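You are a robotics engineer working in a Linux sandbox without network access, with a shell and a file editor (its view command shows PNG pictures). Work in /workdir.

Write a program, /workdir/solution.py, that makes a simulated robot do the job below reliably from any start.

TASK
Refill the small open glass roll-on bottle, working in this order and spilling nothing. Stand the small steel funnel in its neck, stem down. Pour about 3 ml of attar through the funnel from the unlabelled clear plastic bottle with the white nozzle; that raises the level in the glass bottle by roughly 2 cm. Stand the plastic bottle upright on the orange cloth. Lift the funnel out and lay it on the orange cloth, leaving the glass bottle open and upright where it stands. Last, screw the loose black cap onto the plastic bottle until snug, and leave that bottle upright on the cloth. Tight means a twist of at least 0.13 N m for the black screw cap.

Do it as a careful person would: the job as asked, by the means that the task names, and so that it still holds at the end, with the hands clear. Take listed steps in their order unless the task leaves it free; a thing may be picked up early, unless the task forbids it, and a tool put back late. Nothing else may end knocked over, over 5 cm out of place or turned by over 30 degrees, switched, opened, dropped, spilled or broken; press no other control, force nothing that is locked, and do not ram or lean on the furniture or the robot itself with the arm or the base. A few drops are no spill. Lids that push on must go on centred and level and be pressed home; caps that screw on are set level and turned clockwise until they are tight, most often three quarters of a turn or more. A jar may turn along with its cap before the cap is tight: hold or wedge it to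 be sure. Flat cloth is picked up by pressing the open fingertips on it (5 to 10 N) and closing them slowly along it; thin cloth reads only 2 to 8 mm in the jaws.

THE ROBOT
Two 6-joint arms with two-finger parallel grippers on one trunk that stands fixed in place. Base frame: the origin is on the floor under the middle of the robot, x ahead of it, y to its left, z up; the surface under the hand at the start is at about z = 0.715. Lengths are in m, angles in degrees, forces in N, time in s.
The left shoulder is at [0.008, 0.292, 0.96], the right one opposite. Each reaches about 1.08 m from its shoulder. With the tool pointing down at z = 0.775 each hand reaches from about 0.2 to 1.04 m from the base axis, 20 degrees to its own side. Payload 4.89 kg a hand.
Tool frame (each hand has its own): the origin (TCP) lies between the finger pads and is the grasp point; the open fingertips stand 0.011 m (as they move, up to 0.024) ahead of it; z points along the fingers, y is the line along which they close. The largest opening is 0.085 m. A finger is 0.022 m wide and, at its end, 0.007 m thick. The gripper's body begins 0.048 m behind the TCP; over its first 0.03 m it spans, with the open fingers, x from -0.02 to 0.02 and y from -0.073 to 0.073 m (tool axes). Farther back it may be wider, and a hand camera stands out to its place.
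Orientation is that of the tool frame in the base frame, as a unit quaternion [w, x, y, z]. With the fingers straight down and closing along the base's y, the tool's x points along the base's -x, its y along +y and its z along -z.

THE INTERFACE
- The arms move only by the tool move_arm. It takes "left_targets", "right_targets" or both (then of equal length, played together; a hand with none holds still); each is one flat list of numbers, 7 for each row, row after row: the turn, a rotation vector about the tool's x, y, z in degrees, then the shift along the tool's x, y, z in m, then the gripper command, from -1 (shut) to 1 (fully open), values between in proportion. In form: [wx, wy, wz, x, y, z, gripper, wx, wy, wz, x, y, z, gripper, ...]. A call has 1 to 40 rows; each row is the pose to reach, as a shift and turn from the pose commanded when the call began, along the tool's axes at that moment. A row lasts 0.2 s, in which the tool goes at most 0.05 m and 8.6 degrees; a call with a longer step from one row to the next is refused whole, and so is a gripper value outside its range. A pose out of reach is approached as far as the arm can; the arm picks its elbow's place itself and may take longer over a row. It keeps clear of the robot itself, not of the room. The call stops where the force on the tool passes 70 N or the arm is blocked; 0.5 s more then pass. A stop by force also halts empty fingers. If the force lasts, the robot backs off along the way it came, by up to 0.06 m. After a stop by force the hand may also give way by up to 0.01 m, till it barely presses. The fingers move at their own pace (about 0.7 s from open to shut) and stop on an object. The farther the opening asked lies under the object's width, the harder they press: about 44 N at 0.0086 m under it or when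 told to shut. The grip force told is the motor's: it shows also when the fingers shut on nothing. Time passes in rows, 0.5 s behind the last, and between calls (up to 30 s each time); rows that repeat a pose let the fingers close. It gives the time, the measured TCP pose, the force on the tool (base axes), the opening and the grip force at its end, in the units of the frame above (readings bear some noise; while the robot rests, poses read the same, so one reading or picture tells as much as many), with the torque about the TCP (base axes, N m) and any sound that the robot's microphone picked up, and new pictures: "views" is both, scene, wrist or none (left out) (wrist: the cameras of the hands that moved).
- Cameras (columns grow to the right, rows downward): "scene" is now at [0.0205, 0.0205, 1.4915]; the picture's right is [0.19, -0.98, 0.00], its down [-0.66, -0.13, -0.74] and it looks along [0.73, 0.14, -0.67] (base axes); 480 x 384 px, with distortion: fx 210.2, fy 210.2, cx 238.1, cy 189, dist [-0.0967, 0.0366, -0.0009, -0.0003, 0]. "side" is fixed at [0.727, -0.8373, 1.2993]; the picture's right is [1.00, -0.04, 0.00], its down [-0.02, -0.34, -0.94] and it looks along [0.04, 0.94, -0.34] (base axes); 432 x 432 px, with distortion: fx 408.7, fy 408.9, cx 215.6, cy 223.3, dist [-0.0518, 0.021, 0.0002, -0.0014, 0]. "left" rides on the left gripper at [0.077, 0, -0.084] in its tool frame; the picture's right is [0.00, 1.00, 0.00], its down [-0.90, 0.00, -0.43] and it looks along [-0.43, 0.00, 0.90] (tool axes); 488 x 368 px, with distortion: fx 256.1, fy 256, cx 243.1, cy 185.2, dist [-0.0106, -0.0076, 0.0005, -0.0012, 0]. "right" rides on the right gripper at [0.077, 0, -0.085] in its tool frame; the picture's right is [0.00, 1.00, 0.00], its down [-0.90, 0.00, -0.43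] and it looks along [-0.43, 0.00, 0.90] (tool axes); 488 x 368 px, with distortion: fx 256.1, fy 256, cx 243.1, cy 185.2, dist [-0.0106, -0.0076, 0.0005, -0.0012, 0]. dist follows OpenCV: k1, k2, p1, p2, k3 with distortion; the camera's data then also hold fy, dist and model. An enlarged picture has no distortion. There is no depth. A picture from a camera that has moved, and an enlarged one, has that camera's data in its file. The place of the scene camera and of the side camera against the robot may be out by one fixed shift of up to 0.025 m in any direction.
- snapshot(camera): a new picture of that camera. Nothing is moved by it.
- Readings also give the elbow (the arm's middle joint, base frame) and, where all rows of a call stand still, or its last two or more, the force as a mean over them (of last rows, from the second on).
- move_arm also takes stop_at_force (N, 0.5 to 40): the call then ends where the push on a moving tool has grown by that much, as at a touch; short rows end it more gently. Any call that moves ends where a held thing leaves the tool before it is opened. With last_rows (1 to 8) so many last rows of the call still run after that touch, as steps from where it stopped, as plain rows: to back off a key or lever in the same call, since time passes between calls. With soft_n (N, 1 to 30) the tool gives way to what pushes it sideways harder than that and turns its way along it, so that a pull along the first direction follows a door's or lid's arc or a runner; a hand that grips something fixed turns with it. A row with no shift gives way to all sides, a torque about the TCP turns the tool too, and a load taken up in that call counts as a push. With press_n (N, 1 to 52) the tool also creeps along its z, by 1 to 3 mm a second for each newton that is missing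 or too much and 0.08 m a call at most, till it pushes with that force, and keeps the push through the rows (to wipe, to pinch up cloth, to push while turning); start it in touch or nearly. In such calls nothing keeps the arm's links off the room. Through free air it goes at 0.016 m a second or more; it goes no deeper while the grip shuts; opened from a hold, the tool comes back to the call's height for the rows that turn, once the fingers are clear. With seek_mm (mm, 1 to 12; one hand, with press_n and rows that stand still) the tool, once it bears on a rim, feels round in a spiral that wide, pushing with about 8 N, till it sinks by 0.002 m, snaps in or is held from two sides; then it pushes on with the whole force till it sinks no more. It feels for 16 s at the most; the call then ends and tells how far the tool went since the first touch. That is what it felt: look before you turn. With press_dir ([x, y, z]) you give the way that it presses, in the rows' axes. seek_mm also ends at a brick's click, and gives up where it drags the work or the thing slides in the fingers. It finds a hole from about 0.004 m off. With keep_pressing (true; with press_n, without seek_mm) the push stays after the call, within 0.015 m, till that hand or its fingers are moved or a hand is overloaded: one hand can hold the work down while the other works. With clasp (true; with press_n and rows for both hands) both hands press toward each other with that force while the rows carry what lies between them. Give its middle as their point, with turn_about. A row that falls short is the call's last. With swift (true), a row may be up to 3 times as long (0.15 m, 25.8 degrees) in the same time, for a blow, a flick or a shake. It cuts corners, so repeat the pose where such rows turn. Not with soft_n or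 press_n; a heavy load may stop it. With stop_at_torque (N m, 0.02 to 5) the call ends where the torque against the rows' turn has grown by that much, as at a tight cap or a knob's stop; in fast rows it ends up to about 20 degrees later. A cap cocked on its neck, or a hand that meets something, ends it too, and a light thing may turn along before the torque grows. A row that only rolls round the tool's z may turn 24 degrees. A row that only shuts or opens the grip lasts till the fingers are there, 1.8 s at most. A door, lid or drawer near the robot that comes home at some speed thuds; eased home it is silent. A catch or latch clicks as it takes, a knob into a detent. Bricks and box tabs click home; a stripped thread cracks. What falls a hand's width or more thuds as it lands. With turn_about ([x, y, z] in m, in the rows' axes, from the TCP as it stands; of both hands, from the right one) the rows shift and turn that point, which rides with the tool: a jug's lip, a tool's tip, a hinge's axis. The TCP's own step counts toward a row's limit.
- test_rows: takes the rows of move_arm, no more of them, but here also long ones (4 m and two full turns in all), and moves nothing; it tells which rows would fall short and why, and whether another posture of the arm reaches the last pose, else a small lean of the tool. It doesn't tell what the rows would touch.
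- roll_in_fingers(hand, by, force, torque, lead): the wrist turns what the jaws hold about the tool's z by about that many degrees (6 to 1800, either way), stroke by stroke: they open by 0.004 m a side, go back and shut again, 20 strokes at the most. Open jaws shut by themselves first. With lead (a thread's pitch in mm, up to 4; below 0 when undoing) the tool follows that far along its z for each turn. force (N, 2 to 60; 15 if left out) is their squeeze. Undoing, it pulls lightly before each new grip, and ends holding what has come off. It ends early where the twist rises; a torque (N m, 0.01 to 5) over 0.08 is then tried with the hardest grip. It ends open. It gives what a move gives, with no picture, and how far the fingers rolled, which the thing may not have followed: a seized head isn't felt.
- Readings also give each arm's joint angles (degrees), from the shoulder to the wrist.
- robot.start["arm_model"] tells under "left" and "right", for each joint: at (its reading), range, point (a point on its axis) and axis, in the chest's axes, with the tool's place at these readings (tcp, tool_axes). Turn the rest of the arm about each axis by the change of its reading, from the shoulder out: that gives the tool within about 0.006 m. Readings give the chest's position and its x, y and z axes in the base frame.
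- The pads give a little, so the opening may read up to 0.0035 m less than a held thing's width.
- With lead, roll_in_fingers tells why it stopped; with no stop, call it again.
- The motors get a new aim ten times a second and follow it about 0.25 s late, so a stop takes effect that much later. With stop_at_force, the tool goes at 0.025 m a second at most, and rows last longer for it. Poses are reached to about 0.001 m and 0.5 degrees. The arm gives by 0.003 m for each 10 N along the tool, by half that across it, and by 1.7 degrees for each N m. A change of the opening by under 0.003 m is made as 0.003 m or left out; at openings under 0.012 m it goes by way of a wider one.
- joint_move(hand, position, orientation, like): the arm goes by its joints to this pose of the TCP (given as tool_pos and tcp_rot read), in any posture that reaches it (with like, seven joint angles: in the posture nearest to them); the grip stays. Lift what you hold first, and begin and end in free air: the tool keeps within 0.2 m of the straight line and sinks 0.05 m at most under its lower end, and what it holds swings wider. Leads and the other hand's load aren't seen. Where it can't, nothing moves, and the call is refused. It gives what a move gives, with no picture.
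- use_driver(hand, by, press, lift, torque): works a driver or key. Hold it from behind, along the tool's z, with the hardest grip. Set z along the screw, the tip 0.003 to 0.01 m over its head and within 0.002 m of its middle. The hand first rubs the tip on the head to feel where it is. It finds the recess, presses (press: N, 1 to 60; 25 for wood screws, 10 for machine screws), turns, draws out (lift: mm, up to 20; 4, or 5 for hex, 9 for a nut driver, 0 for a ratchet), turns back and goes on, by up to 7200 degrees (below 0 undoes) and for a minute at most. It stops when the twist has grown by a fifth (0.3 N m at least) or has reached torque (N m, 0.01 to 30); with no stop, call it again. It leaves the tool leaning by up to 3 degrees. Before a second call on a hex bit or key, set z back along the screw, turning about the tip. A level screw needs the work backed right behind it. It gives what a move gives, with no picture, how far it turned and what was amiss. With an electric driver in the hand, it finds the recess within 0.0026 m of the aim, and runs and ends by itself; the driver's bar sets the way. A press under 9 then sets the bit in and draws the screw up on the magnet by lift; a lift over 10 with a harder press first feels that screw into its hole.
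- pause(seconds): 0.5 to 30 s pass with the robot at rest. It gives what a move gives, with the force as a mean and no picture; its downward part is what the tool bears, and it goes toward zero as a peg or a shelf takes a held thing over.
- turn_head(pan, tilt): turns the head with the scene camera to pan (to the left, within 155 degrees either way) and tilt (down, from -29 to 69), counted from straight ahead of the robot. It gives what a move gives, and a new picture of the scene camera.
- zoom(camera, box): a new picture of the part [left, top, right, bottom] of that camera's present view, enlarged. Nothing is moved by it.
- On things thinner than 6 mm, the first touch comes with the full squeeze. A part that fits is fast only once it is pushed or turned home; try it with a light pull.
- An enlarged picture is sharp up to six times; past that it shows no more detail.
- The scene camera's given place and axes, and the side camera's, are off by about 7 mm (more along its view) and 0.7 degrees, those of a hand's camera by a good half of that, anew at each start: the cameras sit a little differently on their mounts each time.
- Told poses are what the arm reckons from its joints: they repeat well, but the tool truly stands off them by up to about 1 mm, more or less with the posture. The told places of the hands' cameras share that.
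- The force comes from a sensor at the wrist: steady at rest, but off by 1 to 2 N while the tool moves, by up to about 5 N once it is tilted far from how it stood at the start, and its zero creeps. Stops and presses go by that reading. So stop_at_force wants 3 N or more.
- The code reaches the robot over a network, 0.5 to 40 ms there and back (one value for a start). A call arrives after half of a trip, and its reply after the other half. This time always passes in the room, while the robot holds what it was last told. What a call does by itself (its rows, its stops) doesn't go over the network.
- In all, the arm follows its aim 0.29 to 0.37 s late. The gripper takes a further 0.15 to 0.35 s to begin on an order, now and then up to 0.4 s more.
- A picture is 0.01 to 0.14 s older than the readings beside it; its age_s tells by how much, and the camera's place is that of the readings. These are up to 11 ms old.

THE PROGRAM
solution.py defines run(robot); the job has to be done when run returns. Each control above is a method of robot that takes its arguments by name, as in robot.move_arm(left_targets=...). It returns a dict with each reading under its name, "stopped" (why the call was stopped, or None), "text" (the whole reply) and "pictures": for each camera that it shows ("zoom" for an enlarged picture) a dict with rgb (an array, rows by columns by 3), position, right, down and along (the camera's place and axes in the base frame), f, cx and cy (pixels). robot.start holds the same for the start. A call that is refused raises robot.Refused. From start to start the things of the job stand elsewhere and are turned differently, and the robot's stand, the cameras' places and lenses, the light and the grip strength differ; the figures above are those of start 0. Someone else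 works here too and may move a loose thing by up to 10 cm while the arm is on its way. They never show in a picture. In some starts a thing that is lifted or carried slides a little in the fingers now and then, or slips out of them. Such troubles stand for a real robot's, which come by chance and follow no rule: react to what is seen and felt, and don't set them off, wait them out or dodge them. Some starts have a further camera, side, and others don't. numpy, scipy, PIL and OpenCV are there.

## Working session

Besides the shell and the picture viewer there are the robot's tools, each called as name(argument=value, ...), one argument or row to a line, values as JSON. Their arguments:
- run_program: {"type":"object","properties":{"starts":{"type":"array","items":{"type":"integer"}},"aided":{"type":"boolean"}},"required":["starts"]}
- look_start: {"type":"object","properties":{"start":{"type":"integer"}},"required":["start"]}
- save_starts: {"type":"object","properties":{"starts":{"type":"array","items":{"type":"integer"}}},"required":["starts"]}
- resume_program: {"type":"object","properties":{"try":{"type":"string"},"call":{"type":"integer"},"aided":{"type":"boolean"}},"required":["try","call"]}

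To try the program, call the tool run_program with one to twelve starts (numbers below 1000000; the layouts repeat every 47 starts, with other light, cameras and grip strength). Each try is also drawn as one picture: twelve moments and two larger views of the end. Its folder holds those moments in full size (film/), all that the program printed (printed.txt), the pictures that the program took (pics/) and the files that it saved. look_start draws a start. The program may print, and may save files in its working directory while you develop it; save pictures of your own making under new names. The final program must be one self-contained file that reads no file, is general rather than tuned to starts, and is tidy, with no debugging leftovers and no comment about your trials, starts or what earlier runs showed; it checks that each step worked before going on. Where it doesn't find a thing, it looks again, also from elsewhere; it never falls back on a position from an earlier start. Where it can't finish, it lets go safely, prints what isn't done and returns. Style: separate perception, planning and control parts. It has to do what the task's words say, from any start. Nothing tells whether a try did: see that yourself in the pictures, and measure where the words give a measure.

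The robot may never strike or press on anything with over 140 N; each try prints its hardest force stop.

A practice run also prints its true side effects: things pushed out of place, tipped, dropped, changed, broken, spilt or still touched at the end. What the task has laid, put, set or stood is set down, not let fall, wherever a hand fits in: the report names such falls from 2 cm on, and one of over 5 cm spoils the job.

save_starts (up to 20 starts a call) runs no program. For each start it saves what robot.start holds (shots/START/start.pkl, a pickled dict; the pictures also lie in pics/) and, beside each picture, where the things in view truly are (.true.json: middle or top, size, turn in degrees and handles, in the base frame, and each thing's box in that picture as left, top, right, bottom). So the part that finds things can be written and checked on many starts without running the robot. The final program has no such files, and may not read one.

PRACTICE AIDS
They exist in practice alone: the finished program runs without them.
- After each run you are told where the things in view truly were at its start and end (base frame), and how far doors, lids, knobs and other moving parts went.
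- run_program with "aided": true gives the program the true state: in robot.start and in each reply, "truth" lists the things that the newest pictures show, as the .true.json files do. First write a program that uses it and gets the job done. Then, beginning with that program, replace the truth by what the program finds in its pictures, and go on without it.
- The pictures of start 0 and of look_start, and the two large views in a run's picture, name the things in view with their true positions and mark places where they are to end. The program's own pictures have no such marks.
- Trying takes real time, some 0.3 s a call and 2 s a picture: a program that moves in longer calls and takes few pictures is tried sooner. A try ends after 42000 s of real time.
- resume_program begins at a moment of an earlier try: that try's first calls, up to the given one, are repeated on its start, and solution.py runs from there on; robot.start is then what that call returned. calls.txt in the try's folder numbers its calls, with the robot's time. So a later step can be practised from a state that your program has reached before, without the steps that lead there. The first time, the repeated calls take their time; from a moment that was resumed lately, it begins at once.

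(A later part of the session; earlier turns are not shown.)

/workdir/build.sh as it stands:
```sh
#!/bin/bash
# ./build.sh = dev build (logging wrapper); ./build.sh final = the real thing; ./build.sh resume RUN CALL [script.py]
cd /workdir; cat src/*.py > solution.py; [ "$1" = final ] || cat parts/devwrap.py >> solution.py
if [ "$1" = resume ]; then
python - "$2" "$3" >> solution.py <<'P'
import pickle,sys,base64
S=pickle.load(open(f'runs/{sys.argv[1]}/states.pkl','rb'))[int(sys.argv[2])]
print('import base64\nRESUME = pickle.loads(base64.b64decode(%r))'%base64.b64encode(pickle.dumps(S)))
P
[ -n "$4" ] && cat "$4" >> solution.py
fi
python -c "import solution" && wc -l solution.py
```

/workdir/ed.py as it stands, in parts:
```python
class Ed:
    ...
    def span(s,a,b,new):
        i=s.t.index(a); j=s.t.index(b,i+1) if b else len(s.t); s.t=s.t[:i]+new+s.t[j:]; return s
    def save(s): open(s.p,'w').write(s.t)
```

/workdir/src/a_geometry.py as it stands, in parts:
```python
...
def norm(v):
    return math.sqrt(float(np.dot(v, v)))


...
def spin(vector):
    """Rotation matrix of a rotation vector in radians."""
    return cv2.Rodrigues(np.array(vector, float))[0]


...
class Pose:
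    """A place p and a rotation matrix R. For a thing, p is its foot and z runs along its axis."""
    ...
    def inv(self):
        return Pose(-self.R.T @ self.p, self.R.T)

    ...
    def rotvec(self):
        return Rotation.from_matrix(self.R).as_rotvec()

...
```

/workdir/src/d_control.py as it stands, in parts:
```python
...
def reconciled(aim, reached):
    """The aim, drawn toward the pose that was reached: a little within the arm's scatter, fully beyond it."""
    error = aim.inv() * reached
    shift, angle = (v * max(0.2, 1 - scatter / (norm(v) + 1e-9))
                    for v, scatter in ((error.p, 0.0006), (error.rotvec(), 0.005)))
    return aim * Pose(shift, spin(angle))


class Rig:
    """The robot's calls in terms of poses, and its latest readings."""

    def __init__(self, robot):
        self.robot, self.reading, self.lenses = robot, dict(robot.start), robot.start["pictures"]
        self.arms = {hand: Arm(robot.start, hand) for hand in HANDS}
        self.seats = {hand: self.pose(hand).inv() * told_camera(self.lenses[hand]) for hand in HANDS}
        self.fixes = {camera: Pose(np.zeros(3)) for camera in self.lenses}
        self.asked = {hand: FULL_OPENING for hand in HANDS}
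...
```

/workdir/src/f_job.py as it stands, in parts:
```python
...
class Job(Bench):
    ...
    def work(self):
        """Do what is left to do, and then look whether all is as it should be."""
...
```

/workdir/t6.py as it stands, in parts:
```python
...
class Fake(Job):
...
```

```bash
cd /workdir && cat src/f_job.py; cat t6.py; cat parts/devwrap.py
```

```text
# ======================================================================================
# The job
# ======================================================================================

RISE, RISE_SLACK = 0.0195, 0.0012
THREAD_PITCH = 0.0024
PATIENCE = 8


class Job(Bench):
    """The steps, and the choice of the next one from what is known of the scene."""

    def __init__(self, robot):
        super().__init__(robot)
        self.first_level = self.level = None
        self.poured = self.tight = False

    def next_step(self):
        if not self.surveyed:
            return self.survey
        missing = [shape.name for shape in SHAPES if shape not in self.everything()]
        if missing:
            raise Trouble(f"not found: {', '.join(missing)}")
        if PLASTIC in self.things and self.things[PLASTIC].tilt > 20:
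            step, needed = self.right_bottle, None
        elif not self.poured:
            step, needed = (self.pour, PLASTIC) if mounted(self.things, FUNNEL) else (self.seat_funnel, FUNNEL)
        elif self.holder_of(PLASTIC):
            step, needed = self.stand_bottle, PLASTIC
        elif self.holder_of(FUNNEL) or mounted(self.things, FUNNEL):
            step, needed = self.lay_funnel, FUNNEL
        elif not (self.tight and mounted(self.things, CAP)):
            step, needed = self.screw_cap, CAP
        else:
            return None
        return step if all(hold.grip.shape is needed for hold in self.holds.values()) else self.empty_hands

    def empty_hands(self):
        for hand in list(self.holds):
            self.set_down(hand)

    def right_bottle(self):
        if not self.restand(SHIFTING_GRIP):
            raise Trouble("the plastic bottle lies where it cannot be stood up")

    # The funnel goes in

    def seat_funnel(self):
        hand = self.fetch(FUNNEL_GRIP, lambda planner: planner.grasp(FUNNEL_GRIP, self.limbs(), Planner.seating))
        move = self.planner.seating(self.limb(hand).opened(FUNNEL_GRIP.width + PLAY), self.holds[hand].in_hand)
        if not move:
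            raise Trouble("the funnel cannot be brought to the glass bottle")
        glass, watcher = self.things[GLASS], other(hand)
        self.go(hand, move.pose.raised(0.035))
        sight = azimuth_of(glass.p - (move.pose * self.rig.seat(hand)).p)
        self.post(watcher, glass.at(GLASS.surface[GLASS.surface[:, 2] > 0.035][::3]),
                  [self.limb(hand).at(move.pose), self.posture(hand)], without(self.things, GLASS), (15, 22, 30), sight)
        self.insert(hand)
        self.let_go(hand, move.away.p - move.pose.p)
        self.watch(watcher, GLASS)
        self.watch(watcher, FUNNEL)

    def insert(self, hand):
        """Lower the funnel's stem into the neck; where it meets the rim, lift it and aim again."""
        hover = GLASS.height + 0.004
        for _ in range(5):
            self.line_up(hand, GLASS, hover, 0.0013)
            self.rig.feel(hand, (FUNNEL_SEAT + 0.0015 - hover) * UP, 3.0)
            self.sight_pair(hand, GLASS)
            place = self.things[GLASS].local(self.held(hand).p)
            if place[2] < FUNNEL_SEAT + 0.006 and norm(flat(place)) < 0.004:
                return
            self.rig.glide(hand, self.rig.pose(hand).raised(hover + 0.003 - place[2]), 0.004)
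        raise Trouble("the funnel's stem does not go into the neck")

    # Pouring

    def pour(self):
        hand = self.fetch(POURING_GRIP, lambda planner: planner.grasp(
            POURING_GRIP, self.limbs(), lambda after, limb, in_hand: best(after.pours(limb, in_hand))))
        watcher, pour = other(hand), best(self.planner.pours(self.limb(hand), self.holds[hand].in_hand))
        if not pour:
            self.set_down(hand)
            raise Trouble("the plastic bottle cannot be tipped over the funnel")
        self.go(hand, pour.postures[0].pose)
        self.post(watcher, self.things[GLASS].at(GLASS.surface[GLASS.surface[:, 2] < 0.04][::3]), pour.postures,
                  without(self.things, GLASS), (22, 30, 15))
        self.watch(watcher, GLASS)
        self.read_level(watcher)
        try:
            self.tip(hand, pour, 60)
            self.sight_pair(hand, FUNNEL)
            self.dose(hand, pour)
        finally:
            self.tip(hand, pour, 0)

    def tip(self, hand, pour, tilt):
        now, mouth = self.held(hand).tilt, self.things[FUNNEL].along(FUNNEL.height)
        self.rig.follow(hand, [pouring_pose(self.holds[hand].in_hand, mouth, pour.azimuth, pour.way, between)
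                               for between in np.linspace(now, tilt, 2 + int(abs(tilt - now) / 4))[1:]])

    def read_level(self, hand):
        """Wait until the attar in the glass bottle lies still, and note its level."""
        glass, last = self.things[GLASS], -1.0
        low, high = (0.006, 0.025) if self.level is None else (self.level - 0.002, min(self.level + 0.018, 0.046))
        for _ in range(5):
            self.rig.wait(2)
            view = self.rig.views(hand, glass.along(0.025) + CORNERS * (0.012, 0.012, 0.028))[0]
            level, clearness = attar_level(view, glass, low, high)
            if clearness > 0.45 or (clearness > 0.25 and abs(level - last) < 0.0005):
                self.first_level, self.level = self.first_level or level, level
                return
            last = level
        raise Trouble("the level in the glass bottle cannot be read")

    def dose(self, hand, pour):
        """Pour in small portions, tipping farther while little comes, until the level has risen enough."""
        tilt, flow, lag = 78, 0.0, 1.0
        while (wanted := self.first_level + RISE - self.level) > RISE_SLACK:
            if tilt > 135:
                raise Trouble("no more attar comes out")
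            seconds = float(np.clip(0.85 * wanted / max(flow, 0.0013) - lag, 0.5, 4.0 if flow > 0.0005 else 1.5))
            before = self.level
            self.tip(hand, pour, tilt)
            self.rig.wait(seconds)
            self.tip(hand, pour, max(tilt - 18, 70))
            self.read_level(other(hand))
            self.inspect(hand)
            flow = (self.level - before) / (seconds + lag)
            tilt += 6 if flow < 0.0002 else 3 if flow < 0.0006 else 0
        self.poured = True

    # The bottle and the funnel go back on the cloth

    def stand_bottle(self):
        limbs = self.limbs()
        self.set_down(self.holder_of(PLASTIC), [
            lambda after: after.supposing(without(after.things, FUNNEL)).cap_grasp(limbs),
            lambda after: best(grasp for _, grasp in after.grasps(FUNNEL_GRIP, limbs))])

    def lay_funnel(self):
        hand = self.fetch(FUNNEL_GRIP, lambda planner: planner.grasp(
            FUNNEL_GRIP, self.limbs(), lambda after, limb, in_hand: best(after.layings(limb, in_hand, 4))))
        self.set_down(hand, [lambda after: after.cap_grasp(self.limbs())])

    # The cap goes on

    def screw_cap(self):
        self.tight = False
        hand, capping = self.regain_cap() if self.cap_is_on() else self.put_cap_on()
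        span = 15 * (len(capping.swing) - 1)
        steps = [self.screwed(hand, angle, 0.0) for angle in range(5, span + 1, 5)]
        self.rig.play(hand, steps + steps[-1:], press_n=6, press_dir=(-self.holds[hand].in_hand.z).tolist(),
                      stop_at_torque=0.3)
        self.tighten(hand, capping.swing[0], span)
        self.let_go(hand, 0.04 * UP)
        self.park(hand)
        self.let_go(other(hand), capping.holder.away.p - capping.holder.pose.p)

    def cap_is_on(self):
        things = self.everything()
        return mounted(things, CAP) and things[PLASTIC].local(things[CAP].p)[2] < CAP_SEAT + 0.0055

    def plan_capping(self, limb, in_hand):
        planner = self.planner.supposing(without(self.things, CAP))
        capping = planner.capping(limb.opened(CAP_GRIP.width + PLAY), in_hand, planner.holders(self.limb(other(limb.hand))))
        if not capping:
            raise Trouble("the hands have no room to screw the cap on")
        return capping

    def put_cap_on(self):
        """Fetch the cap, hold the bottle with the other hand, and feel the cap onto the neck."""
        hand = self.fetch(CAP_GRIP, lambda planner: planner.cap_grasp(self.limbs()))
        capping = self.plan_capping(self.limb(hand), self.holds[hand].in_hand)
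        self.go(hand, capping.swing[0].raised(0.033))
        self.grasp(STEADYING_GRIP, capping.holder)
        for _ in range(3):
            self.line_up(hand, PLASTIC, PLASTIC.height + 0.005, 0.003)
            self.rig.feel(hand, -0.028 * self.things[PLASTIC].z, 4.0)
            self.check_hold(hand)
            self.rig.play(hand, [Pose(np.zeros(3))] * 3, press_n=10, seek_mm=5,
                          press_dir=(-self.holds[hand].in_hand.z).tolist())
            if self.cap_is_on():
                return hand, capping
            self.rig.glide(hand, self.rig.pose(hand).raised(0.016), 0.004)
        raise Trouble("the cap does not go onto the neck")

    def regain_cap(self):
        """Hold the bottle, and grasp the cap that already sits on its neck."""
        move = self.planner.cap_grasp(self.limbs())
        if not move:
            raise Trouble("the cap on the bottle cannot be reached")
        hand, capping = move.limb.hand, self.plan_capping(move.limb, move.pose.inv() * self.things[CAP])
        self.park(hand, move.limb.flipped)
        self.grasp(STEADYING_GRIP, capping.holder)
        self.grasp(CAP_GRIP, move._replace(pose=capping.swing[0], away=capping.swing[0].raised(0.05)))
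        self.pick_up(hand, CAP_GRIP)
        return hand, capping

    def screwed(self, hand, degrees, pitch=THREAD_PITCH):
        """The tool's step as the held cap turns clockwise along its thread."""
        in_hand = self.holds[hand].in_hand
        return in_hand * Pose(-pitch * degrees / 360 * UP, turn(UP, -degrees)) * in_hand.inv()

    def tighten(self, hand, first, span):
        """Turn the cap stroke by stroke, each from the first pose on, until the wrists feel it tight."""
        bottle, twist, certainty = self.things[PLASTIC], 0.0, 0.0

        def felt():
            return 0.8 * self.rig.twist(hand, bottle) - 0.2 * self.rig.twist(other(hand), bottle)

        for _ in range(900 // span):
            self.rig.grip(hand, CAP_GRIP.width + PLAY)
            tool = self.rig.aims[hand]
            back = math.degrees(Pose(tool.p, first.R @ tool.R.T).rotvec()[2])
            self.rig.follow(hand, [tool * self.screwed(hand, -angle, 0.0) for angle in np.linspace(0, back, 16)[1:]])
            rest, turned = felt(), 0
            self.rig.grip(hand, CAP_GRIP.squeeze)
            self.check_hold(hand)
            while turned < span:
                angle = min(6 if twist < 0.07 else 2, span - turned)
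                self.rig.play(hand, [self.screwed(hand, angle)] * 3)
                turned, twist = turned + angle, felt() - rest
                certainty += np.interp(twist, (0.16, 0.2, 0.3), (0.0, 0.2, 1.0))
                if certainty >= 1:
                    self.tight = True
                    return
        raise Trouble("the cap does not get tight")

    # Running the steps

    def clear_hands(self):
        """Let go of all but what is being carried, and park the hands, the upper one first."""
        for hand in sorted(HANDS, key=lambda hand: -self.rig.pose(hand).p[2]):
            hold = self.holds.get(hand)
            if hold and not self.gripping(hand, hold.grip):
                del self.holds[hand]
            if hand not in self.holds or (hold.grip.shape is CAP and self.cap_is_on()):
                self.release(hand)
            self.park(hand)

    def work(self):
        """Do what is left to do, and then look whether all is as it should be."""
        if self.surveyed:
            self.clear_hands()
            self.look_round()
        while step := self.next_step():
            step()
        self.look_round()
        self.clear_hands()
        if self.next_step():
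            raise Trouble("the things are not as they should be")

    def give_up(self):
        """Set down what is held, where there is room or else straight below, and tell what is not done."""
        def lower():
            for hand in list(self.holds):
                self.rig.feel(hand, (TABLE - self.rig.pose(hand).p[2]) * UP, 3.0)
                self.let_go(hand, 0.05 * UP)

        for action in (self.clear_hands, self.empty_hands, lower, self.clear_hands) if self.planner else ():
            try:
                action()
            except Trouble as trouble:
                print(f"Trouble: {trouble}.")
        things = self.things if self.planner else {}
        done = {"pouring the attar through the funnel": self.poured,
                "standing the plastic bottle on the cloth": PLASTIC in things and things[PLASTIC].tilt < 20,
                "leaving the glass bottle upright": GLASS in things,
                "laying the funnel on the cloth": self.poured and FUNNEL in things and not mounted(things, FUNNEL),
                "screwing the cap on": self.tight and mounted(things, CAP)}
        print("Not done, or not seen to be done:", "; ".join(step for step in done if not done[step]) or "the last check")

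    def run(self):
        for self.attempt in range(PATIENCE):
            try:
                return self.work()
            except Trouble as trouble:
                print(f"Trouble: {trouble}.")
        self.give_up()


def run(robot):
    Job(robot).run()
"""Offline: run the job's planning chain on true layouts with a fake robot (no pictures)."""
import json, glob, pickle, time, sys
exec(''.join(open(f).read() for f in sorted(glob.glob('/workdir/src/*.py'))))
NAMES = {GLASS: 'roll-on bottle', FUNNEL: 'small steel funnel', PLASTIC: 'plain plastic bottle', CAP: 'black screw cap'}
def d(m):
    z=m.pose.z; return '%s%s%d/%d%s m%.0f'%(m.limb.hand[0],'F' if m.limb.flipped else '',azimuth_of(z),angle_between(z,-UP),'^'*int(m.pose.R[2,0]>0),m.merit)
class FakeRig(Rig):
    def __init__(self, start):
        self.reading=dict(start); self.arms={h:Arm(start,h) for h in HANDS}; self.lenses=start['pictures']
        self.seats={h:Rig.pose(self,h).inv()*told_camera(self.lenses[h]) for h in HANDS}; self.fixes={h:Pose(np.zeros(3)) for h in HANDS}
        self.aims={h:Rig.pose(self,h) for h in HANDS}; self.asked={h:.085 for h in HANDS}; self.fl={h:False for h in HANDS}; self.rows=0
    def pose(self,h): return self.aims[h]
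    def joints(self,h):
        q=self.arms[h].solve(self.aims[h],self.fl[h])
        if q is None: raise Trouble('FAKE: unreachable')
        return q
    def opening(self,h): return {.034:.04,.038:.044,.037:.044,.019:.026}.get(self.asked[h],self.asked[h])
    def play(self,h,steps,**k):
        a=self.aims[h]; last=Pose(np.zeros(3))
        for s in steps:
            assert norm(s.p-last.p)<.05 and s.angle_to(last)<8.6,('step',norm(s.p-last.p),s.angle_to(last)); last=s
            self.aims[h]=a*s; self.joints(h); self.rows+=1
        assert len(steps)<=40
    def flip(self,h,pose,f): self.aims[h]=pose; self.fl[h]=f
    def wait(self,s): pass
    def views(self,*a): return []
    def twist(self,h,a): self.tw=getattr(self,'tw',0)+.0004; return self.tw**2*1e3*(h==self.caphand)
    def feel(self,h,shift,f):
        L=norm(shift); shift=shift*({.017:.006,.028:.0235}.get(round(L,3),L)/L); self.aims[h]=self.aims[h].shifted(shift); self.caphand=h; return True
class Fake(Job):
    def __init__(self,s,jit=None):
        th={}
        for f in glob.glob(f'shots/{s}/pics/*.true.json'):
            for t in json.load(open(f))['things']: th.setdefault(t['name'],t)
        C=np.array(th['orange cloth']['top']); things={sh:Pose([*th[NAMES[sh]]['centre'][:2],0.845]) for sh in (GLASS,FUNNEL,PLASTIC)}
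        if s==18: things[FUNNEL]=FUNNEL.rested(leaning(-95,68),things[FUNNEL].p)
        things[CAP]=Pose(C+[-0.032,0.051,0])
        if jit: jit(things,C)
        self.rig=FakeRig(pickle.load(open(f'shots/{s}/start.pkl','rb'))); self.holds={}; self.attempt=0; self.surveyed=True; self.first_level=self.level=None; self.poured=self.tight=False; self.o=[]
        self.planner=Planner(C+[-0.004,0.008,0],(0.125,0.195),things,C+np.array([[0.02+x,-0.006+y,z] for x in(-.006,.006) for y in (-.006,.006) for z in (.006,.014)]))
    def sight_resting(self,*a): pass
    def sight_held(self,*a): pass
    def line_up(self,h,base,height,t): self.rig.glide(h,self.aligned(h,self.things[base]*Pose(height*UP)))
    def sight_pair(self,*a): pass
    def take_stock(self,v): return []
    def read_level(self,h): self.first_level=.01; self.level=(self.level or .01)+.004*(self.held(other(h)).tilt>100)
    def grasp(self,g,m): self.o.append(g.shape.name[0].upper()+' '+d(m)); super().grasp(g,m)
    def put(self,h,m): self.o.append('put%.0f'%m.merit); super().put(h,m)
    def restand(self,g,p=()): self.o.append('RESTAND'); return super().restand(g,p)
    def tighten(self,h,f,span): self.o.append('span%d'%span); self.tight=True
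def go(s,jit=None):
    t=time.time(); j=Fake(s,jit)
    try: j.work()
    except Trouble as e: j.o.append('TROUBLE '+str(e))
    except Exception as e:
        import traceback; j.o.append('CRASH '+traceback.format_exc()[-600:])
    print(s,'|'.join(j.o),'rows',j.rig.rows,'%.0fs'%(time.time()-t),flush=True)
if __name__=='__main__':
    for s in eval(sys.argv[1]): go(s)


# ---------------------------------------------------------------- development only
import pickle, time, traceback, sys
TRUE_NAMES = {GLASS: 'roll-on bottle', FUNNEL: 'small steel funnel', PLASTIC: 'plain plastic bottle', CAP: 'black screw cap'}
LOG = []
class Recorder:
    def __init__(self, robot):
        self.robot, self.start, self.Refused, self.calls, self.truth, self.time = robot, robot.start, robot.Refused, [], {}, 0
        self.eat(robot.start)
    def eat(self, r):
        self.time = r.get('time', self.time)
        for t in r.get('truth', []):
            if 'centre' in t and t['name'] in TRUE_NAMES.values() and t['centre'][2] > 0.82 and 0.7 < t['centre'][0] < 1.15 and abs(t['centre'][1]) < 0.3: self.truth[t['name']] = (len(self.calls), t)
    def __getattr__(self, name):
        def call(**kw):
            try: r = getattr(self.robot, name)(**kw)
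            except self.robot.Refused as e:
                self.calls.append((name, kw, str(e))); raise
            if r.get('drop'): return r
            self.calls.append((name, kw, {k: ({c: {a: b for a, b in p.items() if a != 'rgb'} for c, p in v.items()} if k == 'pictures' else v) for k, v in r.items()}))
            self.eat(r)
            extra = [l for l in r.get('text', '').split('\n') if 'sound' in l or 'heard' in l]
            if extra: log('SOUND', extra)
            if r.get('stopped'): log('stopped', r['stopped'][:70])
            return r
        return call
def log(*a):
    LOG.append('%d %.0fs ' % (len(REC.calls), REC.time) + ' '.join(str(x) for x in a))
def mm(v): return '(' + ','.join('%.1f' % (1000 * x) for x in v) + ')'
def err(shape, pose):
    n, t = REC.truth.get(TRUE_NAMES[shape], (0, None))
    if t is None or n < len(REC.calls) - 30: return mm(pose.p) + ' t%.1f' % pose.tilt
    return 'err' + mm(pose.along(0.046 if shape is PLASTIC else shape.height / 2) - t['centre']) + ' t%.1f/%s' % (pose.tilt, t['tilt']) + ('' if n >= len(REC.calls) - 1 else ' old')
def desc(m):
    z = m.pose.z; return '%s%s az%d p%d r%d m%.0f' % (m.limb.hand[0], 'F' if m.limb.flipped else '', azimuth_of(z), angle_between(z, -UP), 180 * (m.pose.R[2, 0] > 0), m.merit)
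def hook(owner, name, after=None, before=None):
    f = owner[name] if isinstance(owner, dict) else getattr(owner, name)
    @functools.wraps(f)
    def g(*a, **k):
        if before: before(*a, **k)
        r = f(*a, **k)
        if after: after(r, *a, **k)
        return r
    if isinstance(owner, dict): owner[name] = g
    else: setattr(owner, name, g)
G = globals(); QUIET = [0]
def quiet(d): QUIET[0] += d
hook(G, 'find', before=lambda *a: quiet(1), after=lambda r, s, *a: (quiet(-1), log(' find', s.name, a[-1], '%.2f' % r[1], r[0] and err(s, r[0]))))
hook(G, 'refit_resting', after=lambda r, s, p, v, *a: len(v) > 4 and r[1] > s.sure or log(' rest', s.name, ''.join(x.name[0] for x in v[:3]), '%.2f' % r[1], err(s, r[0])))
hook(G, 'fit_held', after=lambda r, s, p, t, v, *a: log(' held', s.name, ''.join(x.name[0] for x in v), '%.2f' % r[1], err(s, r[0]), 'chg', mm(t.R.T @ (r[0].p - p.p)), '%.1f' % angle_between(p.z, r[0].z)))
hook(G, 'attar_level', after=lambda r, *a: log(' level %.1f %.3f' % (1000 * r[0], r[1])))
hook(G, 'foot_error', after=lambda r, *a: log('  foot', mm(r)))
hook(Job, 'tip', before=lambda j, h, p, t: t > j.held(h).tilt and log(' tip', t))
hook(Bench, 'restand', before=lambda b, g, *a: log('RESTAND', g.shape.name))
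hook(G, 'calibrate', after=lambda r, *a: log('cal', mm(r[1].min(0)), mm(r[1].max(0)), len(r[1]), *[mm(f.p) + str(np.degrees(f.rotvec()).round(2)) for f in r[0].values()]))
hook(G, 'find_all', after=lambda r, *a: log('stock', *[s.name[:3] + err(s, p) for s, p in r[0].items()], 'litter', len(r[1]) // 2))
hook(Bench, 'grasp', before=lambda b, g, m: log('grasp', g.shape.name, desc(m)), after=lambda r, b, g, m: log(' closed', b.rig.opening(m.limb.hand), b.rig.reading[m.limb.hand + '_grip_force'], b.rig.force(m.limb.hand)))
hook(Bench, 'put', before=lambda b, h, m: log('put', desc(m), mm(m.pose.p)))
hook(Planner, 'lookout', after=lambda r, *a: log('lookout', r and desc(r)))
hook(Rig, 'feel', after=lambda r, g, h, *a: log(' feel', r, mm(g.pose(h).p), g.force(h)))
TW = []
hook(Rig, 'twist', after=lambda r, g, h, a: TW.append(r))
def twists(*a):
    if TW: log('  twist own', ' '.join('%d' % (100 * (t - TW[0])) for t in TW[2::2]), '| holder', ' '.join('%d' % (100 * (TW[1] - t)) for t in TW[3::2])); TW.clear()
hook(Rig, 'grip', before=lambda g, h, o: twists() if o > 0.03 else None)
MOVES = {}
def moved_things(_, rec, r):
    for t in r.get('truth', []):
        if t['name'] in TRUE_NAMES.values() and REC is rec and rec.truth.get(t['name'], (0, 0))[1] is t:
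            old = MOVES.get(t['name']); MOVES[t['name']] = t; j = JOB[0]
            if old and j and norm(np.array(old['centre']) - t['centre']) > 0.004 and not any(TRUE_NAMES[h.grip.shape] == t['name'] for h in j.holds.values()): log('TRUTH', t['name'], old['centre'], '->', t['centre'], t['tilt'])
INHAND = {}
def slid(_, rec, r):
    j = JOB[0]
    if REC is not rec or not j or 'left_tcp_rot' not in r: return
    for h in HANDS:
        hold = j.holds.get(h); n, t = rec.truth.get(TRUE_NAMES[hold.grip.shape], (0, None)) if hold else (0, None)
        if not hold or j.rig.asked[h] > hold.grip.width: INHAND.pop(h, 0)
        elif t and n == len(rec.calls):
            w, *xyz = r[h + '_tcp_rot']; c = Pose(r[h + '_tool_pos'], Rotation.from_quat([*xyz, w]).as_matrix()).local(t['centre'])
            if h in INHAND and norm(c - INHAND[h]) > 0.003: log('SLID', t['name'], mm(c - INHAND[h]), 'tilt', t['tilt'], 'open', r[h + '_opening'])
            INHAND[h] = c
hook(Recorder, 'eat', after=slid)
REC = None
hook(Recorder, 'eat', after=moved_things)
hook(Job, 'next_step', after=lambda r, j: log('STEP', r and r.__name__, 'cpu %.0f' % time.process_time()))
FITS = []
def P(p): return (p.p, p.R)
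def keep(kind, r, s, p, tool, v, th, a):
    if not QUIET[0]: FITS.append(dict(kind=kind, n=len(REC.calls), shape=s.name, prior=P(p), tool=tool and P(tool), things={k.name: P(x) for k, x in th.items()}, args=a, pose=P(r[0]), score=r[1],
        views=[(x.index, x.name, P(x.camera), [(P(h), o) for h, o in x.hands]) for x in v], truth={k: t for k, (n, t) in REC.truth.items() if n >= len(REC.calls) - 1}))
hook(Rig, 'enlarged', after=lambda r, *a: setattr(r, 'index', len(REC.calls) - 1))
hook(G, 'refit_resting', after=lambda r, s, p, v, th, *a: keep('rest', r, s, p, None, v, th, a))
hook(G, 'fit_held', after=lambda r, s, p, t, v, th, *a: keep('held', r, s, p, t, v, th, a))
hook(G, 'attar_level', after=lambda r, v, g, *a: keep('level', (g, r), GLASS, g, None, [v], {}, a))
STATES = {}; JOB = [None]; RESUME = None; experiment = None
GRIPS = {k: v for k, v in G.items() if isinstance(v, Grip)}
def snapshot():
    j = JOB[0]
    if j is None or j.planner is None: return
    p, r = j.planner, j.rig
    STATES[len(REC.calls)] = dict(planner=(p.middle, p.half, {k.name: P(v) for k, v in p.things.items()}, p.litter), fixes={k: P(v) for k, v in r.fixes.items()}, seats={k: P(v) for k, v in r.seats.items()},
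        aims={k: P(v) for k, v in r.aims.items()}, asked=dict(r.asked), holds={h: ([k for k, g in GRIPS.items() if g is v.grip][0], P(v.in_hand)) for h, v in j.holds.items()},
        flags={k: v for k, v in vars(j).items() if k not in ('rig', 'planner', 'holds') and isinstance(v, (int, float, bool, type(None), np.floating))},
        lenses={c: {**{k: v for k, v in l.items() if k != 'rgb'}, 'shape': l['rgb'].shape} for c, l in r.lenses.items()})
def lenses_back(j, robot):
    if RESUME: robot.start = {**robot.start, 'pictures': {c: {**l, 'rgb': np.zeros(l['shape'], np.uint8)} for c, l in RESUME['lenses'].items()}}
def restore(_, j, robot):
    JOB[0] = j
    if not RESUME: return
    S, r, by = RESUME, j.rig, {s.name: s for s in SHAPES}
    m, h, th, li = S['planner']; j.planner = Planner(m, h, {by[k]: Pose(*v) for k, v in th.items()}, li)
    for k in ('fixes', 'seats', 'aims'): setattr(r, k, {a: Pose(*b) for a, b in S[k].items()})
    r.asked = S['asked']; j.holds = {h: Hold(GRIPS[g], Pose(*p)) for h, (g, p) in S['holds'].items()}; vars(j).update(S['flags'])
    if experiment: j.run = lambda: experiment(j)
hook(Job, '__init__', before=lenses_back, after=restore)
hook(Rig, 'call', before=lambda *a, **k: snapshot())
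_init = Trouble.__init__
Trouble.__init__ = lambda self, *a: (log('TROUBLE', *a), _init(self, *a))[1]
real_run = run
def run(robot):
    global REC
    REC = Recorder(robot)
    try: real_run(REC)
    except Exception: log(traceback.format_exc()[-1500:]); print('CRASH', LOG[-1][-200:])
    snapshot()
    print(len(REC.calls), 'calls', sum(c[0] == 'zoom' for c in REC.calls), 'pics', '%.0fs' % REC.time, 'cpu %.0f' % time.process_time(), sep=' | ')
    if type(robot).__name__ != 'Replay':
        open('log.txt', 'w').write('\n'.join(LOG) + '\n')
        pickle.dump((robot.start, REC.calls), open('rec.pkl', 'wb')); pickle.dump(FITS, open('fits.pkl', 'wb')); pickle.dump(STATES, open('states.pkl', 'wb'))
```

```bash
cd /workdir && export OMP_NUM_THREADS=1 OPENBLAS_NUM_THREADS=1 && cat > t7.py <<'E'
import sys, traceback
sys.argv=['x']
src=open('t6.py').read().replace("if __name__=='__main__':","if 0:")
exec(src)
j=Fake(0)
try: j.work()
except Trouble as e:
    traceback.print_exc()
    print(j.o)
E
timeout 500 python t7.py 2>&1 | tail -30
```

```text
Traceback (most recent call last):
  File "/workdir/t7.py", line 6, in <module>
    try: j.work()
         ~~~~~~^^
  File "<string>", line 1745, in work
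  File "<string>", line 1647, in screw_cap
  File "<string>", line 1673, in put_cap_on
  File "<string>", line 47, in grasp
  File "<string>", line 1417, in grasp
  File "<string>", line 1158, in glide
  File "<string>", line 1155, in follow
Trouble: the left hand fell short of its aim
['F r14/25 m29', 'P lF-14/88^ m8', 'put37', 'F r14/44 m25', 'put23', 'C r59/45 m14', 'P lF-47/88^ m12']
```

```bash
cd /workdir && export OMP_NUM_THREADS=1 OPENBLAS_NUM_THREADS=1 && python - <<'E'
from ed import Ed
Ed('d_control.py').span('    error = aim.inv() * reached','class Rig:','''    error = reached.inv() * aim
    shift, angle = (v * min(0.8, scatter / (norm(v) + 1e-9)) for v, scatter in ((error.p, 0.0006), (error.rotvec(), 0.005)))
    return reached * Pose(shift, spin(angle))


''').save()
E
sed -n 1,22p src/d_control.py; cat ed.py
sed -i 's/self.aims\[h\]=a\*s; self.joints(h)/x=a*s; self.aims[h]=Pose(x.p,spin(x.rotvec())); self.joints(h)/' t6.py
(timeout 570 python t6.py 'range(0,47,2)' > t6a.txt 2>&1 & timeout 570 python t6.py 'range(1,47,2)' > t6b.txt 2>&1; wait); cat t6a.txt t6b.txt
```

```text
# ======================================================================================
# Control
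# ======================================================================================

def reconciled(aim, reached):
    """The aim, drawn toward the pose that was reached: a little within the arm's scatter, fully beyond it."""
    error = reached.inv() * aim
    shift, angle = (v * min(0.8, scatter / (norm(v) + 1e-9)) for v, scatter in ((error.p, 0.0006), (error.rotvec(), 0.005)))
    return reached * Pose(shift, spin(angle))


class Rig:
    """The robot's calls in terms of poses, and its latest readings."""

    def __init__(self, robot):
        self.robot, self.reading, self.lenses = robot, dict(robot.start), robot.start["pictures"]
        self.arms = {hand: Arm(robot.start, hand) for hand in HANDS}
        self.seats = {hand: self.pose(hand).inv() * told_camera(self.lenses[hand]) for hand in HANDS}
        self.fixes = {camera: Pose(np.zeros(3)) for camera in self.lenses}
        self.asked = {hand: FULL_OPENING for hand in HANDS}
class Ed:
    def __init__(s,p): s.p='/workdir/src/'+p if '/' not in p else p; s.t=open(s.p).read()
    def rep(s,a,b):
        assert s.t.count(a)==1,(s.t.count(a),a); s.t=s.t.replace(a,b); return s
    def span(s,a,b,new):
        i=s.t.index(a); j=s.t.index(b,i+1) if b else len(s.t); s.t=s.t[:i]+new+s.t[j:]; return s
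    def save(s): open(s.p,'w').write(s.t)
0 F r14/25 m29|P lF-14/88^ m8|put37|F r14/44 m25|put23|C r59/35 m14|P lF-53/88^ m11|span45 rows 1127 13s
2 F r14/45 m31|P lF-59/80^ m13|put38|F r14/45 m26|put22|C r-14/14 m12|P lF-42/88^ m12|span90 rows 1187 14s
4 F l-14/45 m32|P lF-14/80^ m16|put38|F r15/44 m28|put26|C l-30/14 m15|P rF32/88^ m10|span90 rows 1100 15s
6 F r29/45 m32|P lF-14/80^ m16|put45|F r29/35 m25|put31|C r45/14 m20|P lF-11/88^ m12|span90 rows 1166 13s
8 F r0/45 m32|P lF-45/80^ m4|put28|F r15/24 m19|put9|C r-14/25 m2|P lF-31/88^ m13|span30 rows 1173 17s
10 F r14/45 m32|P lF-14/80^ m16|put38|F l-15/44 m24|put27|C l-14/14 m15|P rF39/88^ m9|span90 rows 1127 16s
12 F l-30/45 m32|P lF-30/80^ m15|put40|F l-15/35 m21|put28|C l-14/25 m19|P rF42/88^ m9|span90 rows 1157 10s
14 F r14/45 m32|P lF-14/80^ m17|put52|F r0/44 m27|put39|C r29/14 m27|P lF-7/88^ m12|span90 rows 1182 14s
16 F r14/45 m32|P lF-14/80^ m16|put31|F l-15/34 m21|put23|C l-45/35 m13|P rF38/88^ m9|span30 rows 1133 14s
18 F r85/23^ m31|P lF-14/80^ m13|put47|F l-30/44 m24|put30|C l-90/14 m19|P rF41/88^ m9|span90 rows 1191 10s
20 F r29/55 m29|P lF0/80^ m16|put39|F r0/35 m25|put30|C l29/14 m19|P rF38/88^ m9|span75 rows 1166 16s
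22 F r14/45 m32|P lF-30/80^ m12|put43|F r14/45 m26|put30|C l-30/5 m19|P rF35/88^ m10|span90 rows 1135 12s
24 F l-30/45 m32|P lF-30/80^ m16|put-975|F l-15/34 m21|put-991|RESTAND|RESTAND|C l0/14 m22|put21|C l-29/35 m13|P rF46/88^ m9|span30 rows 1168 46s
26 RESTAND|P l-14/45 m55|put39|F l-30/45 m31|P lF-5/80^ m16|put38|F r14/44 m27|put26|C l-30/14 m15|P rF19/88^ m10|span90 rows 1165 16s
28 F r14/55 m30|P lF0/80^ m16|put36|F l-14/34 m23|put26|C l-75/25 m15|P rF48/88^ m9|span30 rows 1156 10s
30 F r14/45 m32|P lF-14/80^ m16|put38|F r15/45 m28|put27|C l-30/5 m15|P rF25/88^ m10|span90 rows 1142 15s
32 F r0/45 m32|P lF-30/80^ m16|put27|F r14/45 m28|put16|C r59/25 m5|P lF-51/88^ m11|span30 rows 1126 12s
34 F r14/45 m32|P lF-14/80^ m11|put38|F r30/44 m25|put26|C r14/35 m16|P lF-18/88^ m11|span30 rows 1165 12s
36 F r29/45 m30|P lF-45/80^ m14|put40|F r15/44 m28|put28|C r75/25 m16|P lF-41/88^ m12|span30 rows 1090 13s
38 F r14/45 m32|P lF-14/80^ m16|put45|F r15/34 m25|put30|C r14/14 m20|P lF-31/88^ m13|span90 rows 1170 10s
40 F r14/45 m32|P lF-14/80^ m16|put47|F r15/45 m28|put36|C r75/14 m24|P lF-33/88^ m12|span75 rows 1084 17s
42 F r29/35 m31|P lF-14/80^ m17|put51|F r14/45 m27|put39|C r75/14 m27|P lF-29/88^ m12|span90 rows 1109 14s
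44 F r14/45 m32|P lF-45/80^ m14|put41|F l-15/45 m24|put30|C l-45/25 m20|P rF51/88^ m8|span60 rows 1134 12s
46 F l-14/45 m32|P lF-30/80^ m16|put47|F r30/44 m26|put32|C l-59/14 m22|P rF25/88^ m10|span90 rows 1101 16s
1 F r14/45 m32|P lF-14/72^ m13|put39|F r14/54 m25|put25|C l-30/5 m15|P rF18/88^ m10|span90 rows 1179 22s
3 F r14/45 m32|P lF-14/80^ m13|put47|F r29/44 m25|put32|C r29/14 m22|P lF-48/88^ m12|span90 rows 1128 9s
5 F l-30/35 m29|P lF0/80^ m16|put43|F r15/44 m27|put30|C l-30/5 m19|P rF21/88^ m10|span90 rows 1092 9s
7 F r14/45 m32|P lF-14/80^ m16|put42|F r14/45 m27|put28|C l14/5 m17|P rF19/88^ m10|span90 rows 1135 17s
9 F r14/45 m32|P lF-14/72^ m12|put43|F r15/44 m27|put30|C l-30/5 m19|P rF33/88^ m10|span90 rows 1185 11s
11 F r14/45 m32|P lF-59/80^ m4|put48|F r30/44 m27|put33|C l-59/14 m21|P rF48/88^ m9|span90 rows 1183 12s
13 F r0/45 m32|P lF-45/80^ m15|put44|F r0/44 m25|put34|C r59/14 m24|P lF-21/88^ m13|span90 rows 1179 11s
15 F l-14/45 m32|P lF-30/80^ m15|put40|F l-14/25 m-3|put27|C l14/25 m19|P rF52/88^ m9|span45 rows 1088 11s
17 F r14/45 m32|P lF-30/80^ m16|put42|F r14/44 m26|put28|C r75/25^ m18|P lF-28/88^ m12|span30 rows 1068 10s
19 F r14/45 m32|P lF-59/80^ m6|put35|F r15/35 m26|put21|C l-14/14 m10|P rF50/88^ m9|span90 rows 1181 16s
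21 F l-30/45 m32|P lF-30/80^ m13|put23|F l-15/34 m21|put14|C l-59/45 m5|P rF43/88^ m9|span30 rows 1111 14s
23 F r29/45 m31|P lF-30/80^ m16|put42|F r14/45 m27|put29|C r90/35 m18|P lF-48/88^ m12|span60 rows 1097 10s
25 F r44/45 m31|P lF-30/88^ m6|put31|F r14/45 m28|put19|C r75/35 m7|P lF-40/88^ m12|span30 rows 1115 14s
27 F r44/45 m31|P lF-30/80^ m16|put45|F r29/34 m24|put31|C l-59/14 m21|P rF47/88^ m9|span90 rows 1168 11s
29 F r14/45 m32|P lF-30/80^ m12|put40|F l-14/44 m24|put29|C l-90/25 m19|P rF47/88^ m9|span60 rows 1085 13s
31 F r14/45 m32|P lF-59/80^ m13|put44|F r30/44 m27|put30|C l105/5 m19|P rF22/88^ m10|span90 rows 1157 12s
33 F r14/45 m32|P lF-14/80^ m16|put39|F r15/44 m27|put26|C l-30/5 m15|P rF25/88^ m10|span90 rows 1141 15s
35 F l0/45 m32|P lF-14/80^ m16|put43|F r15/44 m27|put30|C l-30/5 m19|P rF21/88^ m10|span90 rows 1145 10s
37 F r44/45 m31|P lF-59/80^ m14|put51|F r14/44 m27|put38|C r75/14 m27|P lF-39/88^ m12|span90 rows 1094 11s
39 F l-30/45 m32|P lF-45/80^ m15|put42|F r14/44 m27|put27|C r29/14 m16|P lF-44/88^ m12|span90 rows 1104 10s
41 F r14/45 m32|P lF-14/80^ m16|put41|F l-15/44 m24|put27|C l-14/14 m16|P rF28/88^ m9|span60 rows 1122 11s
43 F r14/45 m32|RESTAND|P l-14/29 m42|put27|P rF18/80^ m17|put53|F l-15/45 m27|put38|C l-75/5 m27|P rF17/88^ m13|span90 rows 1207 20s
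45 F r14/45 m32|P lF-14/80^ m13|put46|F r15/35 m25|put30|C l-75/14 m21|P rF14/88^ m10|span75 rows 1147 10s
```

```bash
cd /workdir && ./build.sh && cp -r src bak/024
```

```text
1911 solution.py
```

run_program(
  starts=[0,1,2,4],
  aided=true,
)

```text
start 0: the program ran to its end; ended at 500 s after 136 calls; force stops 0; side effects: none; picture: runs/024_start0/film.png
truly, at the start (base frame, m): small steel funnel middle [0.981, -0.125, 0.865], turned 48.0 degrees; roll-on bottle middle [0.918, -0.121, 0.878], turned -180.0 degrees; cloth-covered stand middle [0.971, -0.037, 0.78], turned -90.0 degrees; plain plastic bottle middle [1.005, 0.009, 0.891], turned -51.0 degrees; orange cloth top [0.975, -0.045, 0.845], turned -90.0 degrees
truly, at the end (base frame, m): small steel funnel middle [0.981, -0.125, 0.865], turned 48.0 degrees; roll-on bottle middle [0.918, -0.121, 0.878], turned -180.0 degrees; cloth-covered stand middle [0.971, -0.037, 0.78], turned -90.0 degrees; plain plastic bottle middle [1.005, 0.009, 0.891], turned -51.0 degrees; orange cloth top [0.975, -0.045, 0.845], turned -90.0 degrees
truly, parts that move: syringe plunger slides from 0 (shut) to 58 (open) mm: -0 at the start, -0 to -0 on the way, -0 at the end; atomiser button slides from 0 (shut) to 6 (open) mm: -0 at the start, -0 to -0 on the way, -0 at the end
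Trouble: not found: cap.
Trouble: not found: cap, plastic bottle, glass bottle.
Trouble: not found: cap, glass bottle.
Trouble: not found: cap, glass bottle.
Trouble: not found: cap, plastic bottle, glass bottle.
Trouble: not found: cap, glass bottle.
Trouble: not found: cap, glass bottle.
Trouble: not found: cap, plastic bottle, glass bottle.
Not done, or not seen to be done: pouring the attar through the funnel; standing the plastic bottle on the cloth; leaving the glass bottle upright; laying the funnel on the cloth; screwing the cap on
136 | calls | 70 | pics | 500s | cpu 170

start 1: the program ran to its end; ended at 590 s after 309 calls; force stops 0; side effects: none; picture: runs/024_start1/film.png
truly, at the start (base frame, m): small steel funnel middle [0.956, -0.164, 0.865], turned -32.0 degrees; roll-on bottle middle [0.853, -0.08, 0.878], turned -170.0 degrees; cloth-covered stand middle [0.921, 0.013, 0.78], turned -90.0 degrees; plain plastic bottle middle [0.962, 0.055, 0.891], turned 84.0 degrees; orange cloth top [0.925, 0.005, 0.845], turned -90.0 degrees; small glass beaker middle [0.64, -0.38, 0.744], turned -90.0 degrees; atomiser button middle [0.84, -0.39, 0.813], slid to -0.0 (shut 0.0, open 0.006)
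truly, at the end (base frame, m): small steel funnel middle [0.844, -0.006, 0.856], turned 90.0 degrees; roll-on bottle middle [0.853, -0.08, 0.878], turned -170.0 degrees; cloth-covered stand middle [0.921, 0.013, 0.78], turned -90.0 degrees; plain plastic bottle middle [0.847, 0.127, 0.891], turned 87.0 degrees; orange cloth top [0.925, 0.005, 0.845], turned -90.0 degrees; atomiser button middle [0.84, -0.39, 0.813], slid to -0.0 (shut 0.0, open 0.006); oil pump middle [0.976, -0.515, 0.904], slid to -0.0 (shut 0.0, open 0.013); small glass beaker middle [0.64, -0.38, 0.744], turned -90.0 degrees; rose water atomiser middle [0.84, -0.39, 0.758], turned -90.0 degrees; sponge middle [0.66, -0.495, 0.728]; black screw cap middle [0.847, 0.127, 0.939], turned -139.0 degrees; tester card middle [0.63, -0.24, 0.715], turned -95.0 degrees; white nozzle middle [0.847, 0.127, 0.937], turned 87.0 degrees
truly, parts that move: atomiser button slides from 0 (shut) to 6 (open) mm: -0 at the start, -0 to -0 on the way, -0 at the end; syringe plunger slides from 0 (shut) to 58 (open) mm: -0 at the start, -0 to -0 on the way, -0 at the end; oil pump slides from 0 (shut) to 13 (open) mm: -0 at the start, -0 to -0 on the way, -0 at the end
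309 | calls | 91 | pics | 590s | cpu 48

start 2: the program ran to its end; ended at 574 s after 306 calls; force stops 0; side effects: none; picture: runs/024_start2/film.png
truly, at the start (base frame, m): small steel funnel middle [1.028, -0.051, 0.865], turned 47.0 degrees; roll-on bottle middle [0.852, 0.024, 0.878], turned 179.0 degrees; cloth-covered stand middle [0.921, -0.037, 0.78], turned -90.0 degrees; plain plastic bottle middle [0.869, 0.087, 0.891], turned -7.0 degrees; orange cloth top [0.925, -0.045, 0.845], turned -90.0 degrees; white nozzle middle [0.869, 0.087, 0.937], turned -7.0 degrees
truly, at the end (base frame, m): small steel funnel middle [0.977, -0.124, 0.857], turned -47.0 degrees; roll-on bottle middle [0.852, 0.024, 0.878], turned 179.0 degrees; cloth-covered stand middle [0.921, -0.037, 0.78], turned -90.0 degrees; plain plastic bottle middle [0.845, -0.107, 0.891], turned 22.0 degrees; orange cloth top [0.925, -0.045, 0.845], turned -90.0 degrees; black screw cap middle [0.82, 0.33, 0.808], turned -87.0 degrees; black screw cap middle [0.85, 0.42, 0.808], turned -88.0 degrees; black screw cap middle [0.82, 0.51, 0.808], turned -90.0 degrees; attar stock bottle middle [0.82, 0.33, 0.761], turned -87.0 degrees; gold cap middle [0.65, 0.352, 0.73], turned -90.0 degrees; gold cap middle [0.64, 0.381, 0.73], turned -90.0 degrees; gold cap middle [0.625, 0.36, 0.73], turned -90.0 degrees; gold cap middle [0.61, 0.381, 0.73], turned -90.0 degrees; gold cap middle [0.6, 0.352, 0.73], turned -90.0 degrees; attar stock bottle middle [0.85, 0.42, 0.761], turned -88.0 degrees; steel cap dish middle [0.625, 0.36, 0.723], turned -90.0 degrees
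truly, parts that move: syringe plunger slides from 0 (shut) to 58 (open) mm: -0 at the start, -0 to -0 on the way, -0 at the end; atomiser button slides from 0 (shut) to 6 (open) mm: -0 at the start, -0 to -0 on the way, -0 at the end; oil pump slides from 0 (shut) to 13 (open) mm: -0 at the start, -0 to -0 on the way, -0 at the end
306 | calls | 93 | pics | 574s | cpu 48

start 4: the program ran to its end; ended at 612 s after 319 calls; force stops 0; side effects: none; picture: runs/024_start4/film.png
truly, at the start (base frame, m): small steel funnel middle [0.993, -0.01, 0.865], turned 11.0 degrees; roll-on bottle middle [0.842, -0.031, 0.878], turned 57.0 degrees; cloth-covered stand middle [0.921, 0.013, 0.78], turned -90.0 degrees; plain plastic bottle middle [0.884, 0.143, 0.891], turned 49.0 degrees; orange cloth top [0.925, 0.005, 0.845], turned -90.0 degrees; white nozzle middle [0.884, 0.143, 0.937], turned 49.0 degrees; felt pen middle [0.614, 0.161, 0.719], turned 8.0 degrees; roller plug middle [0.605, 0.3, 0.725], turned 107.0 degrees
truly, at the end (base frame, m): small steel funnel middle [0.913, -0.071, 0.857], turned -69.0 degrees; roll-on bottle middle [0.842, -0.031, 0.878], turned 57.0 degrees; cloth-covered stand middle [0.921, 0.013, 0.78], turned -90.0 degrees; plain plastic bottle middle [0.855, 0.126, 0.891], turned 57.0 degrees; orange cloth top [0.925, 0.005, 0.845], turned -90.0 degrees; atomiser button middle [0.84, -0.39, 0.813], slid to -0.0 (shut 0.0, open 0.006); oil pump middle [0.976, -0.515, 0.904], slid to -0.0 (shut 0.0, open 0.013); small glass beaker middle [0.64, -0.38, 0.744], turned -90.0 degrees; rose water atomiser middle [0.84, -0.39, 0.758], turned -90.0 degrees; sponge middle [0.66, -0.495, 0.728]; black screw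 cap middle [0.855, 0.126, 0.939], turned -156.0 degrees; tester card middle [0.63, -0.24, 0.715], turned -95.0 degrees; white nozzle middle [0.855, 0.126, 0.937], turned 57.0 degrees
truly, parts that move: syringe plunger slides from 0 (shut) to 58 (open) mm: -0 at the start, -0 to -0 on the way, -0 at the end; atomiser button slides from 0 (shut) to 6 (open) mm: -0 at the start, -0 to -0 on the way, -0 at the end; oil pump slides from 0 (shut) to 13 (open) mm: -0 at the start, -0 to -0 on the way, -0 at the end
319 | calls | 98 | pics | 612s | cpu 53
```

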